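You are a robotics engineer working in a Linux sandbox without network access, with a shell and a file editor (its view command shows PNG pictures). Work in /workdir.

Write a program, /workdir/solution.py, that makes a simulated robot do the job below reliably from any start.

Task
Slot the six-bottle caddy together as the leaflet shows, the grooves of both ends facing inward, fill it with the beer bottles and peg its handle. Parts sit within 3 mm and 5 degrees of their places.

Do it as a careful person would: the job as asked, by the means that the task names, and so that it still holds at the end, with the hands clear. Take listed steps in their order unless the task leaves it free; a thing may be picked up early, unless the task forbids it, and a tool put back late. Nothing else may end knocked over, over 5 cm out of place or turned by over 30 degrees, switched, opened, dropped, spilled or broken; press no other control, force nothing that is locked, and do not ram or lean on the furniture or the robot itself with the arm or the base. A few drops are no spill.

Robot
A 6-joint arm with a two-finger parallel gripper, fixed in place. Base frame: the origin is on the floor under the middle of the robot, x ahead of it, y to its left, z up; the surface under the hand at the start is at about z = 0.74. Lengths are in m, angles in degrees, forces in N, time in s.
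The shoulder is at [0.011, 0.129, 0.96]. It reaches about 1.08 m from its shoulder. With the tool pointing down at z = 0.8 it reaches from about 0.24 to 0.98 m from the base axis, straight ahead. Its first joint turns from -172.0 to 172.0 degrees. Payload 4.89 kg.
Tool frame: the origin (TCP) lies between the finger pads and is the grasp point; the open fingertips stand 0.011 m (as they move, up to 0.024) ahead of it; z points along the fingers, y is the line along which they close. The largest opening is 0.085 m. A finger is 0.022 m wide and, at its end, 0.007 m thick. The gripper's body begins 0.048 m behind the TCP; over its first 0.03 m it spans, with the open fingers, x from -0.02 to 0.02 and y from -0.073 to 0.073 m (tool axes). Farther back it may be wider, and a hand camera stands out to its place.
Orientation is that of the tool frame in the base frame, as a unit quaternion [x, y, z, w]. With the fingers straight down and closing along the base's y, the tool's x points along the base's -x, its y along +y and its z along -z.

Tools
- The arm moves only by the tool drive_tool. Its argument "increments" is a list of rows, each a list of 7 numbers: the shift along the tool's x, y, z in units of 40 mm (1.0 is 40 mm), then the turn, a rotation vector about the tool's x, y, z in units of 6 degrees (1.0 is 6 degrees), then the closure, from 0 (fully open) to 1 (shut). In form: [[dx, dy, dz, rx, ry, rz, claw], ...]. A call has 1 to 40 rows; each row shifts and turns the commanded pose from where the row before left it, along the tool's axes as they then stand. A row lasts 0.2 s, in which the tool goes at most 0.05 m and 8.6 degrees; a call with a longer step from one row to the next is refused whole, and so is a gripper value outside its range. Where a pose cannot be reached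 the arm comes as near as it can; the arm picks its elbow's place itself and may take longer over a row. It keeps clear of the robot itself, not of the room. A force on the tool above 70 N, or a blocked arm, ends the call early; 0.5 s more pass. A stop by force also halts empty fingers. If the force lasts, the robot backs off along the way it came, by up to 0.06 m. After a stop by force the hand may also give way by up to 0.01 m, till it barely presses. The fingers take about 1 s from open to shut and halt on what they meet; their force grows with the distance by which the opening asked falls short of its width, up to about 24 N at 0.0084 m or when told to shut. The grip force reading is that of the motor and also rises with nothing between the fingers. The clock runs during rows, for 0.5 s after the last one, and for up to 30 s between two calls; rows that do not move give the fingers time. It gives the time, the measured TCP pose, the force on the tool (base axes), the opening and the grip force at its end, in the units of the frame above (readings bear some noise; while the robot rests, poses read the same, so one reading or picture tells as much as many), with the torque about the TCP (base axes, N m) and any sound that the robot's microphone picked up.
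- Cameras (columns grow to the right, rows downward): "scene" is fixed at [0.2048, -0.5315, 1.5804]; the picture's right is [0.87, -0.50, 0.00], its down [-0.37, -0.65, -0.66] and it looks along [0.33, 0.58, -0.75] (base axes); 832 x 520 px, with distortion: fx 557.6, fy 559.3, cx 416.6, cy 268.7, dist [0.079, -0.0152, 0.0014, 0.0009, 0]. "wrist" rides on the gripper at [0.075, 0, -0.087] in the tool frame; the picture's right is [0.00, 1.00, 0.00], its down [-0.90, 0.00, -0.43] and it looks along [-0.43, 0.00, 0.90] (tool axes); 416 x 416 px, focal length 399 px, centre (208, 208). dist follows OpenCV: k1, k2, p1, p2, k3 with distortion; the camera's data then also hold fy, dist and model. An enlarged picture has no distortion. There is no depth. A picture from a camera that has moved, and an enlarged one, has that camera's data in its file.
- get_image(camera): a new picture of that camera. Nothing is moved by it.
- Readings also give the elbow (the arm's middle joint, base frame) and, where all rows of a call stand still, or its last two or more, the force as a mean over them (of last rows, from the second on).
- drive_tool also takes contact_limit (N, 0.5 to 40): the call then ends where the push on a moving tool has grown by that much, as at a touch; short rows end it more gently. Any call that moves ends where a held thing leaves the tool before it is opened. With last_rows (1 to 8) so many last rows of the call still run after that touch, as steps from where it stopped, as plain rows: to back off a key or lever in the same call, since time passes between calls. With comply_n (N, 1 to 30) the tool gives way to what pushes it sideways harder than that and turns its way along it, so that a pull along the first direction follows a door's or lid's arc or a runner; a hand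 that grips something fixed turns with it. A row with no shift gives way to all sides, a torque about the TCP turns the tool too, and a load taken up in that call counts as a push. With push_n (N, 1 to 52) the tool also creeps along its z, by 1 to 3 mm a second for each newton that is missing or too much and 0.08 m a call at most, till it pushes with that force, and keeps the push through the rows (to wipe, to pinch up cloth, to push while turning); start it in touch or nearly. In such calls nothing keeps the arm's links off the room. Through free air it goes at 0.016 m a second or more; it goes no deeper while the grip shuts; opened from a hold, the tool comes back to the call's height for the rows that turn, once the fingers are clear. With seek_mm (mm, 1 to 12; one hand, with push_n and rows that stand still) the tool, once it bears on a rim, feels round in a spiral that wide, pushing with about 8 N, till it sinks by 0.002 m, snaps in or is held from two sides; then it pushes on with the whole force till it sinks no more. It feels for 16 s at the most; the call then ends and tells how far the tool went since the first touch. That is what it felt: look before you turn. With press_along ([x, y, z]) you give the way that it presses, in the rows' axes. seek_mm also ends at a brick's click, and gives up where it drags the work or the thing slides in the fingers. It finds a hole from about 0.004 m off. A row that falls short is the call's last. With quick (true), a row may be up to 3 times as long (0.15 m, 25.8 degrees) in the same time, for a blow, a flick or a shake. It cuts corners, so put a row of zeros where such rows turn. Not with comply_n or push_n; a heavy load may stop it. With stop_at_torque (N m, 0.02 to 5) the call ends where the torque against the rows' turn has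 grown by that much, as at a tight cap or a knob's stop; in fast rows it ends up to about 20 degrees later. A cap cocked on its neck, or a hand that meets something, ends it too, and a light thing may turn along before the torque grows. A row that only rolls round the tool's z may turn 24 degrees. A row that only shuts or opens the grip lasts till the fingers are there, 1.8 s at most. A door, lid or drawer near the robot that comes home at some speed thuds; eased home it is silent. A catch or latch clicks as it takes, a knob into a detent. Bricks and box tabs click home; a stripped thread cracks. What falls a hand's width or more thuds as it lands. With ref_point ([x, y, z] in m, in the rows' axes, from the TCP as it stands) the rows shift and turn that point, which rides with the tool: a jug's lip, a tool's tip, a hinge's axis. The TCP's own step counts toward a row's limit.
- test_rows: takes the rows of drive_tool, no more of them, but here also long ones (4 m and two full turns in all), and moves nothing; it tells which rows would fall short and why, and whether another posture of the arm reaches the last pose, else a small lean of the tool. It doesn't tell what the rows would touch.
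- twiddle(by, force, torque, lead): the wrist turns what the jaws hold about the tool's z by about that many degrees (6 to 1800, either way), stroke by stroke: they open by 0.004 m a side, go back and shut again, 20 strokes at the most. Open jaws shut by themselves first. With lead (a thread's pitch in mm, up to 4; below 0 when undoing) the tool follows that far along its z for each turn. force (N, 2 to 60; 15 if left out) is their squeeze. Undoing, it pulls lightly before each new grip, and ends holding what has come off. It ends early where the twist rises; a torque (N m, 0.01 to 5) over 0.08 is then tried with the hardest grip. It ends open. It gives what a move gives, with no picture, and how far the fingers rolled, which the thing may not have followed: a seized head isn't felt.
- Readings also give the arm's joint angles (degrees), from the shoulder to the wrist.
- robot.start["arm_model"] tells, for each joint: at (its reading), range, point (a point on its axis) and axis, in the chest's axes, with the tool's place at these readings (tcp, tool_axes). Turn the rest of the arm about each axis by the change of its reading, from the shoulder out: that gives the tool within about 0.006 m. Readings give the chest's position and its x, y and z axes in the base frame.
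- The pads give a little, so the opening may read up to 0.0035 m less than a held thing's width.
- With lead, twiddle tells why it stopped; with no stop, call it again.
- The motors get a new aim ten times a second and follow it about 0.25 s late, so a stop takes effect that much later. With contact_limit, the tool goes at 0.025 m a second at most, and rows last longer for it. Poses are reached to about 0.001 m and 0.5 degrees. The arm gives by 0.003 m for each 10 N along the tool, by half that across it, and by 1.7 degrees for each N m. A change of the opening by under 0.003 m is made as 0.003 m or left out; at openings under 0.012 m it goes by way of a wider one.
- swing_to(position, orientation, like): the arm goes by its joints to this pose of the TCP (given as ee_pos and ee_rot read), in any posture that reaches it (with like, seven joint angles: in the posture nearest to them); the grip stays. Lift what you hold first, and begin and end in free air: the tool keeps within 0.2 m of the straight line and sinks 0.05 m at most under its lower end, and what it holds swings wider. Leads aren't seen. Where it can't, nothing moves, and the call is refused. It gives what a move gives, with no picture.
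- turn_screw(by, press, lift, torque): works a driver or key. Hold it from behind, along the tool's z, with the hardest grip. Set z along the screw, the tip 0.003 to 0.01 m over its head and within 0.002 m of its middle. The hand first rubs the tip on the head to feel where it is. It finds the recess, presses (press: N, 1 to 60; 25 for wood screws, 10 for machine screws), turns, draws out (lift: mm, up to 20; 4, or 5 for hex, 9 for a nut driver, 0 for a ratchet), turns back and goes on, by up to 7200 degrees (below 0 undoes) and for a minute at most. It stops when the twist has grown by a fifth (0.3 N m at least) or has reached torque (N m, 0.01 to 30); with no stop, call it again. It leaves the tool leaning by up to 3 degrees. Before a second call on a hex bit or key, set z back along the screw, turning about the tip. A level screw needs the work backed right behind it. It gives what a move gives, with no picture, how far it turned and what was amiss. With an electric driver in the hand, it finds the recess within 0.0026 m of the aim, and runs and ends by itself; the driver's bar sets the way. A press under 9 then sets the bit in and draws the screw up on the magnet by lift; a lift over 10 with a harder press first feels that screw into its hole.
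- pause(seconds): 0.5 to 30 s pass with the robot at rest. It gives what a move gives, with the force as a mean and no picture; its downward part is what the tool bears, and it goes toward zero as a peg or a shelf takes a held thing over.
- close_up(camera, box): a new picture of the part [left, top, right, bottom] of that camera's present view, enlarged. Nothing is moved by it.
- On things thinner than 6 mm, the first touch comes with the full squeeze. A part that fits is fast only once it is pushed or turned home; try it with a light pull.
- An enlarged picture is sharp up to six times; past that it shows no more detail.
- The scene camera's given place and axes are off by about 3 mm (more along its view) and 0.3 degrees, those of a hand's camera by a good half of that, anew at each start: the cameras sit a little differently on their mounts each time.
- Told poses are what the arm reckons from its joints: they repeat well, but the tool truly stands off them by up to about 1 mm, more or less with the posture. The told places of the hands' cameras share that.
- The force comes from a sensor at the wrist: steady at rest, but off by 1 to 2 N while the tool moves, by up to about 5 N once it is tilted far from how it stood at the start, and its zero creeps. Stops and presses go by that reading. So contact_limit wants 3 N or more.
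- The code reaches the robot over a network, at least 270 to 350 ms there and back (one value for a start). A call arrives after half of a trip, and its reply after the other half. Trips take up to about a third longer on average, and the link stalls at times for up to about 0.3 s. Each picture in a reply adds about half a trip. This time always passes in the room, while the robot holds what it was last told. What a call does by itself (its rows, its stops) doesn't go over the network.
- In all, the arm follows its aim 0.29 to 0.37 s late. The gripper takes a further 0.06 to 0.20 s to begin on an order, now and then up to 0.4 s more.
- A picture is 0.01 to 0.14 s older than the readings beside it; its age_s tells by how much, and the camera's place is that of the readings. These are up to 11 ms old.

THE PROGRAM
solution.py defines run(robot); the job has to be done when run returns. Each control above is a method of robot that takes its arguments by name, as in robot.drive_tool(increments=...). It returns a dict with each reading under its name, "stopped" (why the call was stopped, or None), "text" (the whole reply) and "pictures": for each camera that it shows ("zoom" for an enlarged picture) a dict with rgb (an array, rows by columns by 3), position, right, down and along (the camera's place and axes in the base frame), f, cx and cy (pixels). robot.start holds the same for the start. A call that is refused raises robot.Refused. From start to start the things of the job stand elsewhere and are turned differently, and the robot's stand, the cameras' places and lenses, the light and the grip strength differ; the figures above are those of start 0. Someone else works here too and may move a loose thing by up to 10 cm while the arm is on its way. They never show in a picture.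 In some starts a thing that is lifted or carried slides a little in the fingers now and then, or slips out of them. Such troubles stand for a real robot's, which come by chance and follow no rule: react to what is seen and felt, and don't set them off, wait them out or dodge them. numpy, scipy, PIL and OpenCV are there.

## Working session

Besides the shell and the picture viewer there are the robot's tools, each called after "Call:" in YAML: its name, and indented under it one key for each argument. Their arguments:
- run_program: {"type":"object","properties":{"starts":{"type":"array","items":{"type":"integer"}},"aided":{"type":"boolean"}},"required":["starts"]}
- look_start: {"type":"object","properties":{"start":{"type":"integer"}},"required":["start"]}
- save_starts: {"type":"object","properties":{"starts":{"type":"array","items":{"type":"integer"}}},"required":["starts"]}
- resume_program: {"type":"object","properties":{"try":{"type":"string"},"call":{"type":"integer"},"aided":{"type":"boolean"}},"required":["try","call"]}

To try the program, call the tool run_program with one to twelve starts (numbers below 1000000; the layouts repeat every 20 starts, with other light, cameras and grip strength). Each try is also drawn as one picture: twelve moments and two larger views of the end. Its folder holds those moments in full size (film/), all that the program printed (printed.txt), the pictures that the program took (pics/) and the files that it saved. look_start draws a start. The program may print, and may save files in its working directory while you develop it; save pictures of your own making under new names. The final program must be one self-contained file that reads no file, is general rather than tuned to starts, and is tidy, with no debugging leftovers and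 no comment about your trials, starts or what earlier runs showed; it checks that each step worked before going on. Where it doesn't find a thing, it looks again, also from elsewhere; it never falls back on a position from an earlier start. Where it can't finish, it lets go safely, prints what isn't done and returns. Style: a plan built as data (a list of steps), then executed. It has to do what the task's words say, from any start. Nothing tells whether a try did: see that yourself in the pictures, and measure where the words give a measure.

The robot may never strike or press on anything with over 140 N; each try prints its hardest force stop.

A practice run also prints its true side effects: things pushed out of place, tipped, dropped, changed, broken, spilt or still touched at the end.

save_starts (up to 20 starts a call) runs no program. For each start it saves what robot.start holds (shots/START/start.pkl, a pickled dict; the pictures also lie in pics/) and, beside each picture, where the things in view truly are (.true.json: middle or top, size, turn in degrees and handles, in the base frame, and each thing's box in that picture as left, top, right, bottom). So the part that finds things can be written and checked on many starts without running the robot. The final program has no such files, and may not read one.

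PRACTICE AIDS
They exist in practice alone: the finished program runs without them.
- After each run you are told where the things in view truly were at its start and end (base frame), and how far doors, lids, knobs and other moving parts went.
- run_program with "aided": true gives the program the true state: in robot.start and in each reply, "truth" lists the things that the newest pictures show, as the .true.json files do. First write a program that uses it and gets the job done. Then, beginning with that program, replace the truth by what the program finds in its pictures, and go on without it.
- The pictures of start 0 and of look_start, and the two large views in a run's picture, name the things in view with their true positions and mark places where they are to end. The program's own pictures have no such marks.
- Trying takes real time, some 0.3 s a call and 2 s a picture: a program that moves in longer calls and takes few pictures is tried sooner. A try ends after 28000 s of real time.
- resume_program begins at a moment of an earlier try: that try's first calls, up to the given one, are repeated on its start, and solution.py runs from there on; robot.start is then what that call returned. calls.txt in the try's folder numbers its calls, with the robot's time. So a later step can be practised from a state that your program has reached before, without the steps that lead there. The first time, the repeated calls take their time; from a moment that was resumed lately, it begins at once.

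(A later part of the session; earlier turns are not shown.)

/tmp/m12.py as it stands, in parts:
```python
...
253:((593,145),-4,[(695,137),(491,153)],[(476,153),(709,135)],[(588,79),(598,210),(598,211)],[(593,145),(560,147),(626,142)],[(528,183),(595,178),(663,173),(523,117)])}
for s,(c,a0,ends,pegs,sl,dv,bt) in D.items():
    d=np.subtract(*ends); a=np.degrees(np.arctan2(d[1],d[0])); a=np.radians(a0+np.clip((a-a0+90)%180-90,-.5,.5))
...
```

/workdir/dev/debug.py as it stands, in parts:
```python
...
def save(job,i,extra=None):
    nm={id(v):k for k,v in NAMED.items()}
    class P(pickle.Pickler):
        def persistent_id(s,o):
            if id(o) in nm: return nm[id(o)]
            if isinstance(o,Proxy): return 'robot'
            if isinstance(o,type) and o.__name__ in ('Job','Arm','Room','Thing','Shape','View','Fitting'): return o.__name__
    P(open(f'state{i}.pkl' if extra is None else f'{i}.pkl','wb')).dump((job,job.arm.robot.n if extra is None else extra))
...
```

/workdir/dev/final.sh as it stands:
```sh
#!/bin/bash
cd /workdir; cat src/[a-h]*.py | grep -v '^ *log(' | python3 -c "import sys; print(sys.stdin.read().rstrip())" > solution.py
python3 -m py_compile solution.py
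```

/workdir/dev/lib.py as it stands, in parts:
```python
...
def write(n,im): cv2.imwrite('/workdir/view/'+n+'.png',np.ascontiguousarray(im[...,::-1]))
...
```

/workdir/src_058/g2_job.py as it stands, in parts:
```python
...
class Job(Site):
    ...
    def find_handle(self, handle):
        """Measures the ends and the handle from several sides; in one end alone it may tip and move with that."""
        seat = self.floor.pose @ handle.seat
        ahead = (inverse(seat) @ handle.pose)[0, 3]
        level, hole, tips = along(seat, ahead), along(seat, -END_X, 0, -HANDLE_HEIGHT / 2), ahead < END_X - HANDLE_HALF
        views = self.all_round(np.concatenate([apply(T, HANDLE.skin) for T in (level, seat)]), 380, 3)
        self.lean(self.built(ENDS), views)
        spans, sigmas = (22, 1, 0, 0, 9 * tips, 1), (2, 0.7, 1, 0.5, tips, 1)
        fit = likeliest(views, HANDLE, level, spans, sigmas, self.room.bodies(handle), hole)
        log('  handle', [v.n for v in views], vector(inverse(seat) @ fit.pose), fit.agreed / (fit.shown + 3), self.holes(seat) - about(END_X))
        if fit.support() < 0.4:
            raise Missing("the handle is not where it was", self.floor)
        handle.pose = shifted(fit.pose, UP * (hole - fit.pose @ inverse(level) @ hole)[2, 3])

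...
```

```bash
cd /workdir; python3 - <<'E'
p='src/g2_job.py'; s=open(p).read()
a='spans, sigmas = (22, 1, 0, 0, 9 * tips, 1), (2, 0.7, 1, 0.5, tips, 1)'
b='spans, sigmas = (22, 1, 0, 0, 9 * tips, 1 + 5 * tips), (2, 0.7, 1, 0.5, tips, 1)'
c='in one end alone it may tip and move with that.'
d='in one end alone it may tip, swing and slide.'
assert s.count(a)==1 and s.count(c)==1
open(p,'w').write(s.replace(a,b).replace(c,d))
E
dev/final.sh && python3 /tmp/unused.py; diff final_059.py solution.py; cp solution.py final_060.py; cp -r src src_060
```

```text
never read: ['_']
[]
1711c1711
<         """Measures the ends and the handle from several sides; in one end alone it may tip and move with that."""
---
>         """Measures the ends and the handle from several sides; in one end alone it may tip, swing and slide."""
1717c1717
<         spans, sigmas = (22, 1, 0, 0, 9 * tips, 1), (2, 0.7, 1, 0.5, tips, 1)
---
>         spans, sigmas = (22, 1, 0, 0, 9 * tips, 1 + 5 * tips), (2, 0.7, 1, 0.5, tips, 1)
```

Call:
run_program:
  starts: [260,248,249,250,251,252,254,255,256,257,258,259]
  aided: false

```text
start 260: the program ran to its end; ended at 1522 s after 750 calls; force stops 0; side effects: none; picture: runs/060_start260/film.png
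truly, at the start (base frame, m): caddy floor middle [0.628, 0.084, 0.749], turned -153.0 degrees; caddy end middle [0.632, 0.508, 0.854], turned -90.0 degrees; handle peg middle [0.591, -0.368, 0.762], turned 30.0 degrees; caddy end middle [0.632, -0.336, 0.854], turned 90.0 degrees; handle peg middle [0.622, -0.132, 0.766], turned 90.0 degrees; maple slat middle [0.614, 0.424, 0.765], turned 0.0 degrees; maple slat middle [0.614, 0.322, 0.765], turned 0.0 degrees; red slat middle [0.614, 0.458, 0.765], turned 0.0 degrees; red slat middle [0.614, 0.356, 0.765], turned 0.0 degrees; maple slat middle [0.614, 0.288, 0.765], turned 0.0 degrees; maple slat middle [0.614, 0.39, 0.765], turned 0.0 degrees; long divider middle [0.435, 0.39, 0.784], turned -90.0 degrees; short divider middle [0.479, 0.463, 0.781], turned -90.0 degrees; short divider middle [0.479, 0.317, 0.781], turned -90.0 degrees; small beer bottle middle [0.472, -0.192, 0.837], turned -150.0 degrees; small beer bottle middle [0.572, -0.192, 0.837], turned -125.0 degrees
truly, at the end (base frame, m): caddy floor middle [0.628, 0.085, 0.749], turned -153.0 degrees; caddy end middle [0.719, 0.132, 0.852], turned -153.0 degrees; handle peg middle [0.524, 0.032, 0.952], turned 61.0 degrees; caddy end middle [0.537, 0.038, 0.852], turned 27.0 degrees; handle peg middle [0.731, 0.139, 0.952], turned 42.0 degrees; maple slat middle [0.658, 0.026, 0.772], turned 27.0 degrees; maple slat middle [0.658, 0.026, 0.828], turned 27.0 degrees; red slat middle [0.658, 0.026, 0.8], turned 27.0 degrees; red slat middle [0.598, 0.143, 0.8], turned 27.0 degrees; maple slat middle [0.598, 0.143, 0.828], turned 27.0 degrees; maple slat middle [0.598, 0.143, 0.772], turned 27.0 degrees; long divider middle [0.628, 0.084, 0.785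], turned -153.0 degrees; short divider middle [0.598, 0.069, 0.788], turned 117.0 degrees; short divider middle [0.658, 0.1, 0.788], turned 117.0 degrees; small beer bottle middle [0.552, 0.083, 0.841], turned -92.0 degrees; small beer bottle middle [0.612, 0.115, 0.841], turned -98.0 degrees
Trying again: the peg is not where it was.
The caddy is built, filled and pegged.

start 248: the program ran to its end; ended at 1411 s after 703 calls; force stops 0; side effects: none; picture: runs/060_start248/film.png
truly, at the start (base frame, m): caddy floor middle [0.705, 0.06, 0.749], turned -169.0 degrees; caddy end middle [0.742, 0.513, 0.854], turned -88.0 degrees; handle peg middle [0.637, -0.141, 0.766], turned 90.0 degrees; caddy end middle [0.745, -0.346, 0.854], turned 90.0 degrees; handle peg middle [0.737, -0.142, 0.766], turned 90.0 degrees; maple slat middle [0.727, 0.429, 0.765], turned 2.0 degrees; maple slat middle [0.731, 0.327, 0.765], turned 2.0 degrees; red slat middle [0.726, 0.463, 0.765], turned 2.0 degrees; red slat middle [0.73, 0.361, 0.765], turned 2.0 degrees; maple slat middle [0.732, 0.293, 0.765], turned 2.0 degrees; maple slat middle [0.728, 0.395, 0.765], turned 2.0 degrees; long divider middle [0.549, 0.388, 0.784], turned -88.0 degrees; short divider middle [0.59, 0.462, 0.781], turned -88.0 degrees; short divider middle [0.596, 0.317, 0.781], turned -88.0 degrees; small beer bottle middle [0.587, -0.201, 0.837], turned -150.0 degrees; small beer bottle middle [0.687, -0.202, 0.837], turned -125.0 degrees
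truly, at the end (base frame, m): caddy floor middle [0.705, 0.061, 0.749], turned -170.0 degrees; caddy end middle [0.806, 0.08, 0.852], turned -170.0 degrees; handle peg middle [0.59, 0.04, 0.952], turned 106.0 degrees; caddy end middle [0.605, 0.042, 0.852], turned 10.0 degrees; handle peg middle [0.819, 0.083, 0.952], turned 26.0 degrees; maple slat middle [0.718, -0.004, 0.772], turned 11.0 degrees; maple slat middle [0.716, -0.004, 0.828], turned 10.0 degrees; red slat middle [0.717, -0.003, 0.8], turned 10.0 degrees; red slat middle [0.693, 0.126, 0.8], turned 10.0 degrees; maple slat middle [0.693, 0.126, 0.828], turned 10.0 degrees; maple slat middle [0.694, 0.126, 0.772], turned 11.0 degrees; long divider middle [0.705, 0.061, 0.785], turned -170.0 degrees; short divider middle [0.673, 0.054, 0.788], turned 101.0 degrees; short divider middle [0.739, 0.066, 0.788], turned 101.0 degrees; small beer bottle middle [0.633, 0.081, 0.841], turned -109.0 degrees; small beer bottle middle [0.699, 0.094, 0.841], turned -84.0 degrees
The caddy is built, filled and pegged.

start 249: the program ran to its end; ended at 1391 s after 694 calls; force stops 0; side effects: none; picture: runs/060_start249/film.png
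truly, at the start (base frame, m): caddy floor middle [0.738, 0.189, 0.749], turned -92.0 degrees; caddy end middle [0.782, 0.608, 0.854], turned -90.0 degrees; handle peg middle [0.639, -0.036, 0.766], turned 91.0 degrees; caddy end middle [0.753, -0.238, 0.854], turned 91.0 degrees; handle peg middle [0.739, -0.034, 0.766], turned 91.0 degrees; maple slat middle [0.764, 0.524, 0.765], turned 0.0 degrees; maple slat middle [0.764, 0.422, 0.765], turned 0.0 degrees; red slat middle [0.764, 0.558, 0.765], turned 0.0 degrees; red slat middle [0.764, 0.456, 0.765], turned 0.0 degrees; maple slat middle [0.764, 0.388, 0.765], turned 0.0 degrees; maple slat middle [0.764, 0.49, 0.765], turned 0.0 degrees; long divider middle [0.585, 0.49, 0.784], turned -90.0 degrees; short divider middle [0.629, 0.563, 0.781], turned -90.0 degrees; short divider middle [0.629, 0.417, 0.781], turned -90.0 degrees; small beer bottle middle [0.59, -0.097, 0.837], turned -149.0 degrees; small beer bottle middle [0.69, -0.095, 0.837], turned -124.0 degrees
truly, at the end (base frame, m): caddy floor middle [0.738, 0.188, 0.749], turned -92.0 degrees; caddy end middle [0.734, 0.086, 0.852], turned 88.0 degrees; handle peg middle [0.733, 0.071, 0.952], turned 133.0 degrees; caddy end middle [0.742, 0.29, 0.852], turned -92.0 degrees; handle peg middle [0.742, 0.305, 0.952], turned 104.0 degrees; maple slat middle [0.804, 0.185, 0.828], turned 88.0 degrees; red slat middle [0.672, 0.191, 0.8], turned 88.0 degrees; maple slat middle [0.672, 0.19, 0.828], turned 88.0 degrees; maple slat middle [0.672, 0.19, 0.772], turned 88.0 degrees; short divider middle [0.737, 0.154, 0.788], turned -2.0 degrees; small beer bottle middle [0.702, 0.122, 0.841], turned 177.0 degrees; small beer bottle middle [0.705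, 0.189, 0.841], turned -97.0 degrees; small beer bottle middle [0.708, 0.256, 0.841], turned -12.0 degrees; small beer bottle middle [0.769, 0.12, 0.841], turned 14.0 degrees; small beer bottle middle [0.772, 0.187, 0.841], turned -23.0 degrees; oak handle bar middle [0.738, 0.188, 0.936], turned 88.0 degrees
The caddy is built, filled and pegged.

start 250: the program ran to its end; ended at 1873 s after 864 calls; force stops 0; side effects: none; picture: runs/060_start250/film.png
truly, at the start (base frame, m): caddy floor middle [0.75, 0.134, 0.749], turned -98.0 degrees; caddy end middle [0.732, 0.558, 0.854], turned -90.0 degrees; handle peg middle [0.609, -0.091, 0.766], turned 89.0 degrees; caddy end middle [0.716, -0.297, 0.854], turned 89.0 degrees; handle peg middle [0.709, -0.093, 0.766], turned 89.0 degrees; maple slat middle [0.714, 0.474, 0.765], turned 0.0 degrees; maple slat middle [0.714, 0.372, 0.765], turned 0.0 degrees; red slat middle [0.714, 0.508, 0.765], turned 0.0 degrees; red slat middle [0.714, 0.406, 0.765], turned 0.0 degrees; maple slat middle [0.714, 0.338, 0.765], turned 0.0 degrees; maple slat middle [0.714, 0.44, 0.765], turned 0.0 degrees; long divider middle [0.535, 0.44, 0.784], turned -90.0 degrees; short divider middle [0.579, 0.513, 0.781], turned -90.0 degrees; short divider middle [0.579, 0.367, 0.781], turned -90.0 degrees; small beer bottle middle [0.558, -0.151, 0.837], turned -151.0 degrees; small beer bottle middle [0.658, -0.152, 0.837], turned -126.0 degrees
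truly, at the end (base frame, m): caddy floor middle [0.751, 0.134, 0.749], turned -97.0 degrees; caddy end middle [0.737, 0.033, 0.852], turned 83.0 degrees; handle peg middle [0.736, 0.018, 0.952], turned 127.0 degrees; caddy end middle [0.764, 0.236, 0.852], turned -97.0 degrees; handle peg middle [0.766, 0.25, 0.952], turned 94.0 degrees; maple slat middle [0.816, 0.125, 0.828], turned 82.0 degrees; red slat middle [0.685, 0.143, 0.8], turned 82.0 degrees; maple slat middle [0.685, 0.143, 0.828], turned 82.0 degrees; maple slat middle [0.685, 0.143, 0.772], turned 82.0 degrees; long divider middle [0.751, 0.135, 0.785], turned -98.0 degrees; short divider middle [0.746, 0.101, 0.788], turned 173.0 degrees; short divider middle [0.756, 0.168, 0.788], turned 172.0 degrees; small beer bottle middle [0.708, 0.072, 0.841], turned 173.0 degrees; small beer bottle middle [0.717, 0.138, 0.841], turned -105.0 degrees; small beer bottle middle [0.726, 0.205, 0.841], turned -18.0 degrees; small beer bottle middle [0.775, 0.064, 0.841], turned 8.0 degrees
Trying again: the red slat slipped out of the fingers.
Trying again: the red slat slipped out of the fingers.
Trying again: the handle and the ends do not sit in their places.
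Trying again: the handle and the ends do not sit in their places.
The caddy is built, filled and pegged.

start 251: the program ran to its end; ended at 1532 s after 776 calls; force stops 0; side effects: none; picture: runs/060_start251/film.png
truly, at the start (base frame, m): caddy floor middle [0.76, 0.034, 0.749], turned -95.0 degrees; caddy end middle [0.782, 0.458, 0.854], turned -90.0 degrees; handle peg middle [0.793, -0.413, 0.762], turned -49.0 degrees; caddy end middle [0.782, -0.386, 0.854], turned 90.0 degrees; handle peg middle [0.596, -0.447, 0.746], turned 9.0 degrees; maple slat middle [0.764, 0.374, 0.765], turned 0.0 degrees; maple slat middle [0.764, 0.272, 0.765], turned 0.0 degrees; red slat middle [0.764, 0.408, 0.765], turned 0.0 degrees; red slat middle [0.764, 0.306, 0.765], turned 0.0 degrees; maple slat middle [0.764, 0.238, 0.765], turned 0.0 degrees; maple slat middle [0.764, 0.34, 0.765], turned 0.0 degrees; long divider middle [0.585, 0.34, 0.784], turned -90.0 degrees; short divider middle [0.629, 0.267, 0.781], turned -90.0 degrees; small beer bottle middle [0.622, -0.242, 0.837], turned -150.0 degrees; small beer bottle middle [0.722, -0.242, 0.837], turned -125.0 degrees; small beer bottle middle [0.822, -0.242, 0.837], turned -100.0 degrees
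truly, at the end (base frame, m): caddy floor middle [0.762, 0.031, 0.749], turned -95.0 degrees; caddy end middle [0.771, 0.133, 0.852], turned -95.0 degrees; handle peg middle [0.772, 0.148, 0.952], turned -17.0 degrees; caddy end middle [0.752, -0.071, 0.852], turned 85.0 degrees; handle peg middle [0.751, -0.084, 0.952], turned 96.0 degrees; maple slat middle [0.827, 0.025, 0.828], turned -95.0 degrees; red slat middle [0.696, 0.037, 0.8], turned -95.0 degrees; maple slat middle [0.696, 0.037, 0.828], turned -95.0 degrees; maple slat middle [0.696, 0.037, 0.772], turned -95.0 degrees; short divider middle [0.758, -0.002, 0.788], turned 175.0 degrees; short divider middle [0.764, 0.065, 0.788], turned 175.0 degrees; small beer bottle middle [0.722, -0.032, 0.841], turned 174.0 degrees; small beer bottle middle [0.728, 0.035, 0.841], turned -101.0 degrees; small beer bottle middle [0.734, 0.1, 0.841], turned -16.0 degrees; small beer bottle middle [0.788, -0.039, 0.841], turned 10.0 degrees; small beer bottle middle [0.794, 0.028, 0.841], turned -25.0 degrees
Trying again: the peg is not where it was.
Trying again: the peg is not where it was.
The caddy is built, filled and pegged.

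start 252: the program ran to its end; ended at 1710 s after 830 calls; force stops 0; side effects: none; picture: runs/060_start252/film.png
truly, at the start (base frame, m): caddy floor middle [0.7, 0.037, 0.749], turned -80.0 degrees; caddy end middle [0.732, 0.458, 0.854], turned -90.0 degrees; handle peg middle [0.628, -0.194, 0.766], turned 92.0 degrees; caddy end middle [0.744, -0.395, 0.854], turned 92.0 degrees; handle peg middle [0.728, -0.191, 0.766], turned 92.0 degrees; maple slat middle [0.714, 0.374, 0.765], turned 0.0 degrees; maple slat middle [0.714, 0.272, 0.765], turned 0.0 degrees; red slat middle [0.714, 0.408, 0.765], turned 0.0 degrees; red slat middle [0.714, 0.306, 0.765], turned 0.0 degrees; maple slat middle [0.714, 0.238, 0.765], turned 0.0 degrees; maple slat middle [0.714, 0.34, 0.765], turned 0.0 degrees; long divider middle [0.535, 0.34, 0.784], turned -90.0 degrees; short divider middle [0.579, 0.413, 0.781], turned -90.0 degrees; short divider middle [0.579, 0.267, 0.781], turned -90.0 degrees; small beer bottle middle [0.58, -0.255, 0.837], turned -148.0 degrees; small beer bottle middle [0.68, -0.253, 0.837], turned -123.0 degrees
truly, at the end (base frame, m): caddy floor middle [0.701, 0.037, 0.749], turned -80.0 degrees; caddy end middle [0.719, -0.064, 0.852], turned 100.0 degrees; handle peg middle [0.68, 0.152, 0.952], turned 116.0 degrees; caddy end middle [0.683, 0.138, 0.852], turned -80.0 degrees; handle peg middle [0.721, -0.078, 0.952], turned 148.0 degrees; maple slat middle [0.636, 0.025, 0.772], turned -80.0 degrees; maple slat middle [0.636, 0.025, 0.828], turned -80.0 degrees; red slat middle [0.636, 0.025, 0.8], turned -80.0 degrees; red slat middle [0.766, 0.048, 0.8], turned -80.0 degrees; maple slat middle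 [0.766, 0.048, 0.828], turned -80.0 degrees; long divider middle [0.701, 0.037, 0.785], turned 100.0 degrees; short divider middle [0.707, 0.004, 0.788], turned 10.0 degrees; short divider middle [0.695, 0.071, 0.788], turned -170.0 degrees; small beer bottle middle [0.722, 0.109, 0.841], turned -170.0 degrees; small beer bottle middle [0.733, 0.043, 0.841], turned -115.0 degrees; small beer bottle middle [0.745, -0.024, 0.841], turned -147.0 degrees
Trying again: the maple slat slipped out of the fingers.
Trying again: the short divider slipped out of the fingers.
Trying again: no way to bring the short divider to its place.
The caddy is built, filled and pegged.

start 254: the program ran to its end; ended at 1401 s after 712 calls; force stops 0; side effects: none; picture: runs/060_start254/film.png
truly, at the start (base frame, m): caddy floor middle [0.701, 0.119, 0.749], turned -89.0 degrees; caddy end middle [0.711, 0.555, 0.854], turned -92.0 degrees; handle peg middle [0.585, -0.098, 0.766], turned 92.0 degrees; caddy end middle [0.701, -0.299, 0.854], turned 92.0 degrees; handle peg middle [0.684, -0.095, 0.766], turned 92.0 degrees; maple slat middle [0.691, 0.472, 0.765], turned -2.0 degrees; maple slat middle [0.688, 0.37, 0.765], turned -2.0 degrees; red slat middle [0.692, 0.506, 0.765], turned -2.0 degrees; red slat middle [0.689, 0.404, 0.765], turned -2.0 degrees; maple slat middle [0.687, 0.336, 0.765], turned -2.0 degrees; maple slat middle [0.69, 0.438, 0.765], turned -2.0 degrees; long divider middle [0.511, 0.443, 0.784], turned -92.0 degrees; short divider middle [0.557, 0.514, 0.781], turned -92.0 degrees; short divider middle [0.553, 0.369, 0.781], turned -92.0 degrees; small beer bottle middle [0.537, -0.16, 0.837], turned -148.0 degrees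; small beer bottle middle [0.637, -0.157, 0.837], turned -123.0 degrees
truly, at the end (base frame, m): caddy floor middle [0.7, 0.121, 0.749], turned -89.0 degrees; caddy end middle [0.698, 0.224, 0.852], turned -88.0 degrees; handle peg middle [0.703, 0.003, 0.952], turned 137.0 degrees; caddy end middle [0.703, 0.019, 0.852], turned 91.0 degrees; handle peg middle [0.696, 0.237, 0.952], turned 107.0 degrees; maple slat middle [0.766, 0.123, 0.828], turned -89.0 degrees; red slat middle [0.635, 0.119, 0.8], turned -89.0 degrees; maple slat middle [0.634, 0.119, 0.828], turned -89.0 degrees; maple slat middle [0.635, 0.119, 0.772], turned -89.0 degrees; long divider middle [0.7, 0.121, 0.785], turned 91.0 degrees; short divider middle [0.701, 0.087, 0.788], turned -179.0 degrees; short divider middle [0.699, 0.154, 0.788], turned -179.0 degrees; small beer bottle middle [0.668, 0.053, 0.841], turned -179.0 degrees; small beer bottle middle [0.666, 0.12, 0.841], turned -93.0 degrees; small beer bottle middle [0.664, 0.189, 0.841], turned -9.0 degrees; small beer bottle middle [0.736, 0.055, 0.841], turned 16.0 degrees
The caddy is built, filled and pegged.

start 255: the program ran to its end; ended at 1390 s after 698 calls; force stops 0; side effects: none; picture: runs/060_start255/film.png
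truly, at the start (base frame, m): caddy floor middle [0.773, 0.065, 0.749], turned 174.0 degrees; caddy end middle [0.806, 0.494, 0.854], turned -104.0 degrees; handle peg middle [0.644, -0.144, 0.766], turned 90.0 degrees; caddy end middle [0.755, -0.348, 0.854], turned 90.0 degrees; handle peg middle [0.744, -0.144, 0.766], turned 90.0 degrees; maple slat middle [0.769, 0.417, 0.765], turned -14.0 degrees; maple slat middle [0.744, 0.318, 0.765], turned -14.0 degrees; red slat middle [0.777, 0.45, 0.765], turned -14.0 degrees; red slat middle [0.752, 0.351, 0.765], turned -14.0 degrees; maple slat middle [0.736, 0.285, 0.765], turned -14.0 degrees; maple slat middle [0.76, 0.384, 0.765], turned -14.0 degrees; long divider middle [0.587, 0.427, 0.784], turned -104.0 degrees; short divider middle [0.647, 0.487, 0.781], turned -104.0 degrees; short divider middle [0.612, 0.345, 0.781], turned -104.0 degrees; small beer bottle middle [0.595, -0.204, 0.837], turned -150.0 degrees; small beer bottle middle [0.695, -0.204, 0.837], turned -125.0 degrees
truly, at the end (base frame, m): caddy floor middle [0.773, 0.066, 0.749], turned 174.0 degrees; caddy end middle [0.671, 0.078, 0.852], turned -6.0 degrees; handle peg middle [0.657, 0.079, 0.952], turned 117.0 degrees; caddy end middle [0.875, 0.055, 0.852], turned 174.0 degrees; handle peg middle [0.889, 0.053, 0.952], turned -141.0 degrees; maple slat middle [0.767, 0.001, 0.772], turned -6.0 degrees; maple slat middle [0.766, 0.001, 0.828], turned -7.0 degrees; red slat middle [0.766, 0.001, 0.8], turned -6.0 degrees; red slat middle [0.781, 0.132, 0.8], turned -6.0 degrees; maple slat middle [0.781, 0.132, 0.828], turned -6.0 degrees; maple slat middle [0.781, 0.131, 0.772], turned -7.0 degrees; long divider middle [0.773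, 0.066, 0.785], turned 174.0 degrees; short divider middle [0.74, 0.07, 0.788], turned -96.0 degrees; short divider middle [0.807, 0.062, 0.788], turned -97.0 degrees; small beer bottle middle [0.71, 0.107, 0.841], turned -126.0 degrees; small beer bottle middle [0.776, 0.1, 0.841], turned -103.0 degrees
The caddy is built, filled and pegged.

start 256: the program ran to its end; ended at 1608 s after 780 calls; force stops 0; side effects: none; picture: runs/060_start256/film.png
truly, at the start (base frame, m): caddy floor middle [0.71, 0.183, 0.749], turned -93.0 degrees; caddy end middle [0.736, 0.604, 0.854], turned -96.0 degrees; handle peg middle [0.607, -0.043, 0.766], turned 91.0 degrees; caddy end middle [0.722, -0.244, 0.854], turned 91.0 degrees; handle peg middle [0.707, -0.04, 0.766], turned 91.0 degrees; maple slat middle [0.71, 0.523, 0.765], turned -6.0 degrees; maple slat middle [0.699, 0.421, 0.765], turned -6.0 degrees; red slat middle [0.713, 0.556, 0.765], turned -6.0 degrees; red slat middle [0.702, 0.455, 0.765], turned -6.0 degrees; maple slat middle [0.695, 0.387, 0.765], turned -6.0 degrees; maple slat middle [0.706, 0.489, 0.765], turned -6.0 degrees; long divider middle [0.528, 0.508, 0.784], turned -96.0 degrees; short divider middle [0.58, 0.576, 0.781], turned -96.0 degrees; short divider middle [0.564, 0.431, 0.781], turned -96.0 degrees; small beer bottle middle [0.558, -0.104, 0.837], turned -149.0 degrees; small beer bottle middle [0.658, -0.101, 0.837], turned -124.0 degrees
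truly, at the end (base frame, m): caddy floor middle [0.71, 0.183, 0.749], turned -93.0 degrees; caddy end middle [0.705, 0.081, 0.852], turned 87.0 degrees; handle peg middle [0.704, 0.065, 0.952], turned 132.0 degrees; caddy end middle [0.716, 0.285, 0.852], turned -93.0 degrees; handle peg middle [0.716, 0.299, 0.952], turned 102.0 degrees; maple slat middle [0.776, 0.179, 0.828], turned 87.0 degrees; red slat middle [0.645, 0.186, 0.8], turned 87.0 degrees; maple slat middle [0.645, 0.186, 0.828], turned 87.0 degrees; maple slat middle [0.645, 0.187, 0.772], turned 87.0 degrees; short divider middle [0.712, 0.217, 0.788], turned 177.0 degrees; short divider middle [0.708, 0.15, 0.788], turned 177.0 degrees; small beer bottle middle [0.673, 0.119, 0.841], turned 177.0 degrees; small beer bottle middle [0.677, 0.185, 0.841], turned -101.0 degrees; small beer bottle middle [0.68, 0.252, 0.841], turned -13.0 degrees; small beer bottle middle [0.74, 0.115, 0.841], turned 12.0 degrees; small beer bottle middle [0.744, 0.182, 0.841], turned -27.0 degrees
Trying again: the red slat slipped out of the fingers.
Trying again: the short divider slipped out of the fingers.
Trying again: no way to bring the short divider to its place.
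The caddy is built, filled and pegged.

start 257: the program ran to its end; ended at 879 s after 360 calls; force stops 0; side effects: caddy spine is still touched; picture: runs/060_start257/film.png
truly, at the start (base frame, m): caddy floor middle [0.644, 0.192, 0.749], turned -86.0 degrees; caddy end middle [0.666, 0.614, 0.854], turned -88.0 degrees; handle peg middle [0.74, -0.15, 0.762], turned 88.0 degrees; caddy end middle [0.632, -0.236, 0.854], turned 90.0 degrees; handle peg middle [0.622, -0.032, 0.766], turned 90.0 degrees; maple slat middle [0.651, 0.529, 0.765], turned 2.0 degrees; maple slat middle [0.654, 0.427, 0.765], turned 2.0 degrees; red slat middle [0.65, 0.563, 0.765], turned 2.0 degrees; red slat middle [0.653, 0.461, 0.765], turned 2.0 degrees; maple slat middle [0.655, 0.393, 0.765], turned 2.0 degrees; maple slat middle [0.652, 0.495, 0.765], turned 2.0 degrees; long divider middle [0.473, 0.489, 0.784], turned -88.0 degrees; short divider middle [0.515, 0.564, 0.781], turned -88.0 degrees; short divider middle [0.52, 0.418, 0.781], turned -88.0 degrees; small beer bottle middle [0.472, -0.092, 0.837], turned -150.0 degrees; small beer bottle middle [0.572, -0.092, 0.837], turned -125.0 degrees
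truly, at the end (base frame, m): caddy floor middle [0.658, 0.197, 0.749], turned -91.0 degrees; caddy end middle [0.66, 0.299, 0.852], turned -91.0 degrees; handle peg middle [0.74, -0.15, 0.762], turned 88.0 degrees; caddy end middle [0.656, 0.094, 0.852], turned 89.0 degrees; handle peg middle [0.622, -0.032, 0.766], turned 90.0 degrees; maple slat middle [0.724, 0.196, 0.772], turned 89.0 degrees; maple slat middle [0.724, 0.195, 0.828], turned 89.0 degrees; red slat middle [0.724, 0.195, 0.8], turned 89.0 degrees; red slat middle [0.592, 0.197, 0.8], turned 89.0 degrees; maple slat middle [0.592, 0.197, 0.828], turned 89.0 degrees; maple slat middle [0.592, 0.198, 0.772], turned 89.0 degrees; long divider middle [0.502, 0.491, 0.764], turned -88.0 degrees; short divider middle [0.616, 0.568, 0.79], turned -88.0 degrees; short divider middle [0.622, 0.421, 0.79], turned -89.0 degrees; small beer bottle middle [0.472, -0.092, 0.837], turned -150.0 degrees; small beer bottle middle [0.572, -0.092, 0.837], turned -125.0 degrees
Trying again: the red slat slipped out of the fingers.
Trying again: the long divider slipped out of the fingers.
Trying again: no way to bring the long divider to its place.
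Trying again: no way to bring the long divider to its place.
Trying again: the hand met something on its way.
Trying again: no room for the hand at the place of the long divider.
Trying again: no room for the hand at the place of the long divider.
Trying again: no room for the hand at the place of the long divider.
Trying again: no room for the hand at the place of the long divider.
Trying again: no room for the hand at the place of the long divider.
Trying again: no room for the hand at the place of the long divider.
Trying again: no room for the hand at the place of the long divider.
Trying again: no room for the hand at the place of the long divider.
Trying again: no room for the hand at the place of the long divider.
Stopped: no room for the hand at the place of the long divider. Not done: long divider, short divider, short divider, bottle, bottle, bottle, bottle, bottle, bottle, handle, first end, handle, second end, peg, peg, check that the handle is centred.
The hand could not withdraw: the long divider slipped out of the fingers.

start 258: the program ran to its end; ended at 1438 s after 722 calls; force stops 0; side effects: none; picture: runs/060_start258/film.png
truly, at the start (base frame, m): caddy floor middle [0.7, 0.078, 0.749], turned -173.0 degrees; caddy end middle [0.751, 0.51, 0.854], turned -91.0 degrees; handle peg middle [0.598, -0.154, 0.766], turned 97.0 degrees; caddy end middle [0.733, -0.342, 0.854], turned 97.0 degrees; handle peg middle [0.697, -0.141, 0.766], turned 97.0 degrees; maple slat middle [0.731, 0.426, 0.765], turned -1.0 degrees; maple slat middle [0.729, 0.324, 0.765], turned -1.0 degrees; red slat middle [0.732, 0.46, 0.765], turned -1.0 degrees; red slat middle [0.73, 0.358, 0.765], turned -1.0 degrees; maple slat middle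 [0.728, 0.29, 0.765], turned -1.0 degrees; maple slat middle [0.73, 0.392, 0.765], turned -1.0 degrees; long divider middle [0.551, 0.396, 0.784], turned -91.0 degrees; short divider middle [0.597, 0.468, 0.781], turned -91.0 degrees; short divider middle [0.594, 0.322, 0.781], turned -91.0 degrees; small beer bottle middle [0.556, -0.22, 0.837], turned -143.0 degrees; small beer bottle middle [0.655, -0.207, 0.837], turned -118.0 degrees
truly, at the end (base frame, m): caddy floor middle [0.7, 0.078, 0.749], turned -173.0 degrees; caddy end middle [0.802, 0.09, 0.852], turned -173.0 degrees; handle peg middle [0.585, 0.064, 0.952], turned 127.0 degrees; caddy end middle [0.598, 0.066, 0.852], turned 7.0 degrees; handle peg middle [0.817, 0.092, 0.952], turned 22.0 degrees; maple slat middle [0.708, 0.013, 0.772], turned 7.0 degrees; maple slat middle [0.708, 0.013, 0.828], turned 7.0 degrees; red slat middle [0.708, 0.012, 0.8], turned 7.0 degrees; red slat middle [0.692, 0.143, 0.8], turned 7.0 degrees; maple slat middle [0.692, 0.143, 0.828], turned 7.0 degrees; maple slat middle [0.693, 0.143, 0.772], turned 7.0 degrees; long divider middle [0.7, 0.078, 0.785], turned -173.0 degrees; short divider middle [0.667, 0.074, 0.788], turned 96.0 degrees; short divider middle [0.734, 0.082, 0.788], turned 97.0 degrees; small beer bottle middle [0.63, 0.103, 0.841], turned -84.0 degrees; small beer bottle middle [0.697, 0.111, 0.841], turned -89.0 degrees
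The caddy is built, filled and pegged.

start 259: the program ran to its end; ended at 1605 s after 761 calls; force stops 0; side effects: none; picture: runs/060_start259/film.png
truly, at the start (base frame, m): caddy floor middle [0.661, 0.138, 0.749], turned -92.0 degrees; caddy end middle [0.678, 0.558, 0.854], turned -90.0 degrees; handle peg middle [0.545, -0.108, 0.766], turned 98.0 degrees; caddy end middle [0.683, -0.295, 0.854], turned 98.0 degrees; handle peg middle [0.644, -0.094, 0.766], turned 98.0 degrees; maple slat middle [0.66, 0.474, 0.765], turned 0.0 degrees; maple slat middle [0.66, 0.372, 0.765], turned 0.0 degrees; red slat middle [0.66, 0.508, 0.765], turned 0.0 degrees; red slat middle [0.66, 0.406, 0.765], turned 0.0 degrees; maple slat middle [0.66, 0.338, 0.765], turned 0.0 degrees; maple slat middle [0.66, 0.44, 0.765], turned 0.0 degrees; long divider middle [0.481, 0.441, 0.784], turned -90.0 degrees; short divider middle [0.525, 0.514, 0.781], turned -90.0 degrees; short divider middle [0.525, 0.368, 0.781], turned -90.0 degrees; small beer bottle middle [0.504, -0.174, 0.837], turned -142.0 degrees; small beer bottle middle [0.603, -0.16, 0.837], turned -117.0 degrees
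truly, at the end (base frame, m): caddy floor middle [0.663, 0.139, 0.749], turned -92.0 degrees; caddy end middle [0.668, 0.241, 0.852], turned -92.0 degrees; handle peg middle [0.657, 0.021, 0.952], turned 133.0 degrees; caddy end middle [0.659, 0.037, 0.852], turned 88.0 degrees; handle peg middle [0.667, 0.254, 0.952], turned 103.0 degrees; maple slat middle [0.729, 0.135, 0.828], turned 88.0 degrees; red slat middle [0.598, 0.141, 0.8], turned 88.0 degrees; maple slat middle [0.598, 0.141, 0.828], turned 88.0 degrees; maple slat middle [0.598, 0.142, 0.772], turned 88.0 degrees; long divider middle [0.663, 0.138, 0.785], turned -92.0 degrees; short divider middle [0.661, 0.105, 0.788], turned 177.0 degrees; short divider middle [0.665, 0.172, 0.788], turned 177.0 degrees; small beer bottle middle [0.627, 0.073, 0.841], turned -152.0 degrees; small beer bottle middle [0.63, 0.14, 0.841], turned -97.0 degrees; small beer bottle middle [0.633, 0.207, 0.841], turned -13.0 degrees; small beer bottle middle [0.695, 0.07, 0.841], turned 43.0 degrees
Trying again: the handle is not where it was.
Trying again: the handle and the ends do not sit in their places.
The caddy is built, filled and pegged.
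```

View /workdir/runs/060_start257/film.png

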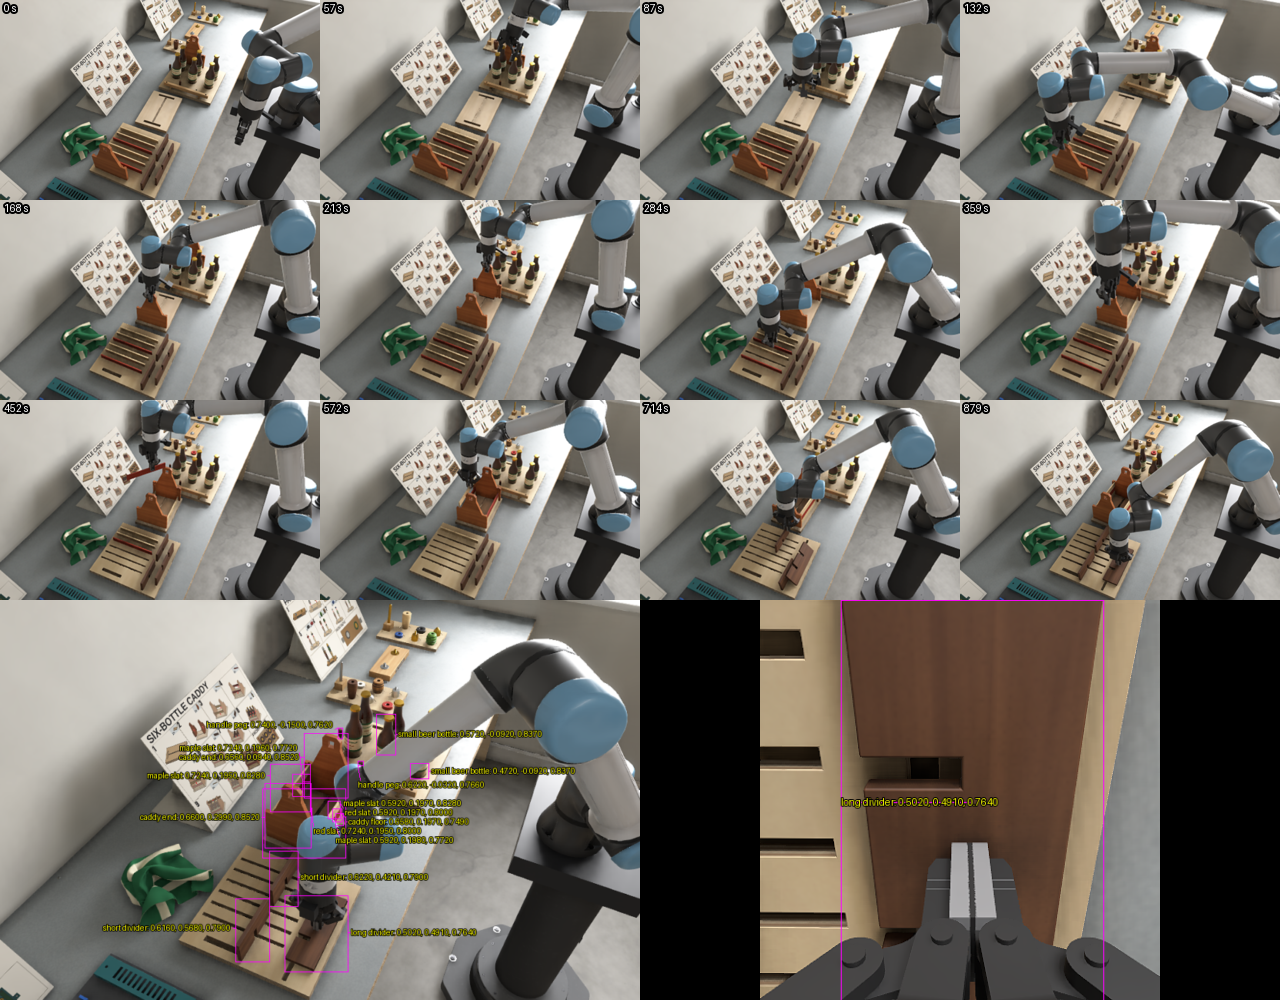

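```bash
cd /workdir; python3 - <<'E'
src=open('/tmp/m12.py').read()
tail=src[src.index('for s,(c,a0'):]
import numpy as np
D={
260:((628,85),-153,[(719,132),(537,38)],[(524,32),(731,139)],[(658,26),(598,143)],[(628,84),(598,69),(658,100)],[(552,83),(612,115)]),
248:((705,61),-170,[(806,80),(605,42)],[(590,40),(819,83)],[(718,-4),(716,-4),(717,-3),(693,126),(694,126)],[(705,61),(673,54),(739,66)],[(633,81),(699,94)]),
249:((738,188),-92,[(734,86),(742,290)],[(733,71),(742,305)],[(804,185),(672,191),(672,190)],[(737,154)],[(702,122),(705,189),(708,256),(769,120),(772,187)]),
250:((751,134),-97,[(737,33),(764,236)],[(736,18),(766,250)],[(816,125),(685,143)],[(751,135),(746,101),(756,168)],[(708,72),(717,138),(726,205),(775,64)]),
251:((762,31),-95,[(771,133),(752,-71)],[(772,148),(751,-84)],[(827,25),(696,37)],[(758,-2),(764,65)],[(722,-32),(728,35),(734,100),(788,-39),(794,28)]),
252:((701,37),-80,[(719,-64),(683,138)],[(680,152),(721,-78)],[(636,25),(766,48)],[(701,37),(707,4),(695,71)],[(722,109),(733,43),(745,-24)]),
254:((700,121),-89,[(698,224),(703,19)],[(703,3),(696,237)],[(766,123),(635,119),(634,119)],[(700,121),(701,87),(699,154)],[(668,53),(666,120),(664,189),(736,55)]),
255:((773,66),174,[(671,78),(875,55)],[(657,79),(889,53)],[(767,1),(766,1),(781,132),(781,131)],[(773,66),(740,70),(807,62)],[(710,107),(776,100)]),
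256:((710,183),-93,[(705,81),(716,285)],[(704,65),(716,299)],[(776,179),(645,186),(645,187)],[(712,217),(708,150)],[(673,119),(677,185),(680,252),(740,115),(744,182)]),
258:((700,78),-173,[(802,90),(598,66)],[(585,64),(817,92)],[(708,13),(708,12),(692,143),(693,143)],[(700,78),(667,74),(734,82)],[(630,103),(697,111)]),
259:((663,139),-92,[(668,241),(659,37)],[(657,21),(667,254)],[(729,135),(598,141),(598,142)],[(663,138),(661,105),(665,172)],[(627,73),(630,140),(633,207),(695,70)])}
exec(tail)
from PIL import Image, ImageDraw
import glob,json
P='runs/060_start257/pics/'
fs=sorted(glob.glob(P+'*.png'))[-36:]
W=Image.new('RGB',(9*215,4*215))
for i,f in enumerate(fs):
    im=Image.open(f).convert('RGB'); im.thumbnail((215,215)); ImageDraw.Draw(im).text((4,4),f[-13:-4],fill=(255,255,0)); W.paste(im,((i%9)*215,(i//9)*215))
W.save('view/257.png')
E
tail -75 runs/060_start257/calls.txt | awk '{printf "%s:%s:%s ", $1,$2,substr($4,1,2)}'; sed -n 935,974p solution.py
```

```text
260 ends 0.1 pegs 0.8 slats 0.7 dividers 1.0 bottles 1.5
248 ends 0.7 pegs 1.0 slats 1.0 dividers 1.5 bottles 0.7
249 ends 0.2 pegs 0.7 slats 0.6 dividers 0.6 bottles 0.9
250 ends 0.8 pegs 0.4 slats 0.7 dividers 1.0 bottles 1.0
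251 ends 0.5 pegs 1.2 slats 0.7 dividers 1.3 bottles 1.4
252 ends 0.3 pegs 0.5 slats 0.6 dividers 1.0 bottles 1.2
254 ends 0.9 pegs 1.3 slats 1.1 dividers 0.5 bottles 2.0
255 ends 0.6 pegs 0.1 slats 1.5 dividers 0.8 bottles 1.0
256 ends 0.5 pegs 1.5 slats 1.1 dividers 0.6 bottles 1.1
258 ends 0.4 pegs 1.2 slats 0.9 dividers 0.7 bottles 1.0
259 ends 0.6 pegs 1.9 slats 1.3 dividers 1.0 bottles 1.6
286:644.3:cl 287:645.1:ge 288:648.3:dr 289:648.6:ge 290:650.4:dr 291:652.5:dr 292:652.9:cl 293:656.4:dr 294:658.3:dr 295:663.3:dr 296:663.7:ge 297:664.3:cl 298:672.0:dr 299:672.4:cl 300:678.2:dr 301:678.5:cl 302:682.9:dr 303:683.3:cl 304:694.6:dr 305:696.2:dr 306:702.2:dr 307:705.0:dr 308:706.8:dr 309:708.9:dr 310:712.1:dr 311:714.5:dr 312:716.1:dr 313:718.3:dr 314:719.9:dr 315:726.3:dr 316:729.1:dr 317:730.9:dr 318:732.9:dr 319:736.1:dr 320:738.8:dr 321:740.2:dr 322:742.4:dr 323:749.0:dr 324:749.4:ge 325:750.0:cl 326:756.1:dr 327:756.5:cl 328:762.5:dr 329:762.8:cl 330:767.4:dr 331:767.8:cl 332:773.9:dr 333:774.2:cl 334:780.1:dr 335:780.4:cl 336:784.9:dr 337:785.2:cl 338:798.7:dr 339:799.0:ge 340:802.9:dr 341:803.2:ge 342:809.2:dr 343:809.5:ge 344:829.3:dr 345:829.7:cl 346:835.7:dr 347:836.0:cl 348:840.8:dr 349:841.1:cl 350:844.6:dr 351:847.2:dr 352:853.4:dr 353:853.7:ge 354:856.9:dr 355:857.2:ge 356:859.7:dr 357:861.7:dr 358:863.9:dr 359:872.6:dr 360:878.9:dr             foot = pose(*apply(T, self.tips).mean(0)[:2], apply(T, self.shape.skin)[:, 2].min())
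            turn = unit(np.cross(T[:3, 2], UP)) * np.degrees(np.arccos(T[2, 2]))
            poses = [about_frame(foot, [0, 0, 0, *turn * share]) @ T for share in np.linspace(0, 1, 24)]
        return poses[1:] + between(poses[-1], shifted(poses[-1], (UP if lying else T[:3, 2]) * self.lift), 4)


def grips(x, depth, leans, yaws=(0,), beyond=0):
    """Tool poses with the fingertips that deep below the part's origin, or so far beyond."""
    return [along(tool_pose([x, 0, -depth], yaw, lean), z=beyond - fingertip(10)) for lean in leans for yaw in yaws]


def corner_grips(x, z, width, yaws=(0,)):
    """Tool poses that take a lying part there with the pads' lowest corners; once it stands they lean the other way."""
    return [pose(yaw=yaw) @ along(tool_pose([x, 0, z], 0, lean), x=11, z=-fingertip(width))
            for lean in (45, 55, 35, 65) for yaw in yaws]


def corners(xs, ys, z):
    return np.array(list(product(xs, ys, [z])), float)


def board(name, shape, thickness, height, margin, grips, half, tilts=(), **handling):
    """A kind of board; where it lies on a face it can be held by its long edges."""
    holds = [inverse(ON_FACE) @ tool_pose([x, height / 2, thickness / 2 - depth + fingertip(height)], yaw)
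             for depth in (thickness - 1.5, 4.5) for x in (0, -20, 20) for yaw in (0, 180)]
    return Kind(name, shape, (0, thickness, height), margin, grips, corners(about(half), [0], -height),
                fallen=(ON_FACE, UPRIGHT, *tilts), side_holds=holds, **handling)


ENDS = Kind("end", END, (12, 50, 0), 22,
            grips(0, 42 - END_TOP, (*LEANS, -40, 40), (90, -90)) + corner_grips(4.5, HOLE_Z, 50, (0, 180)),
            corners([0], about(45), -TENON), (0,), 26, 10, 7.5, (LYING, inverse(LYING)), heavy=True)
MAPLE, RED = (board(name, SLAT, 6, 28, 16, grips(-28, 15, LEANS[:4]) + grips(-28, 10, (0,)), 100)
              for name in ("maple slat", "red slat"))
LONG = board("long divider", LONG_DIVIDER, 9, 66, 12, grips(15, 24, (0,)) + grips(15, 11, (0,)), 93, OVER_EDGE,
             push=8, slack=4)
SHORT = board("short divider", SHORT_DIVIDER, 9, 60, 9, grips(20, 12, (-25,)) + grips(-20, 12, (25,)), 40, OVER_EDGE)
BOTTLES = Kind("bottle", BOTTLE, (26.5, 26.5, 0), 21.5,
               grips(0, 22, LEANS) + grips(0, 5, (45, -45, 60, -60), beyond=12),
               corners([0], [0], -166), ROUND, 14, 8, fallen=(UPRIGHT, LYING), heavy=True)
```

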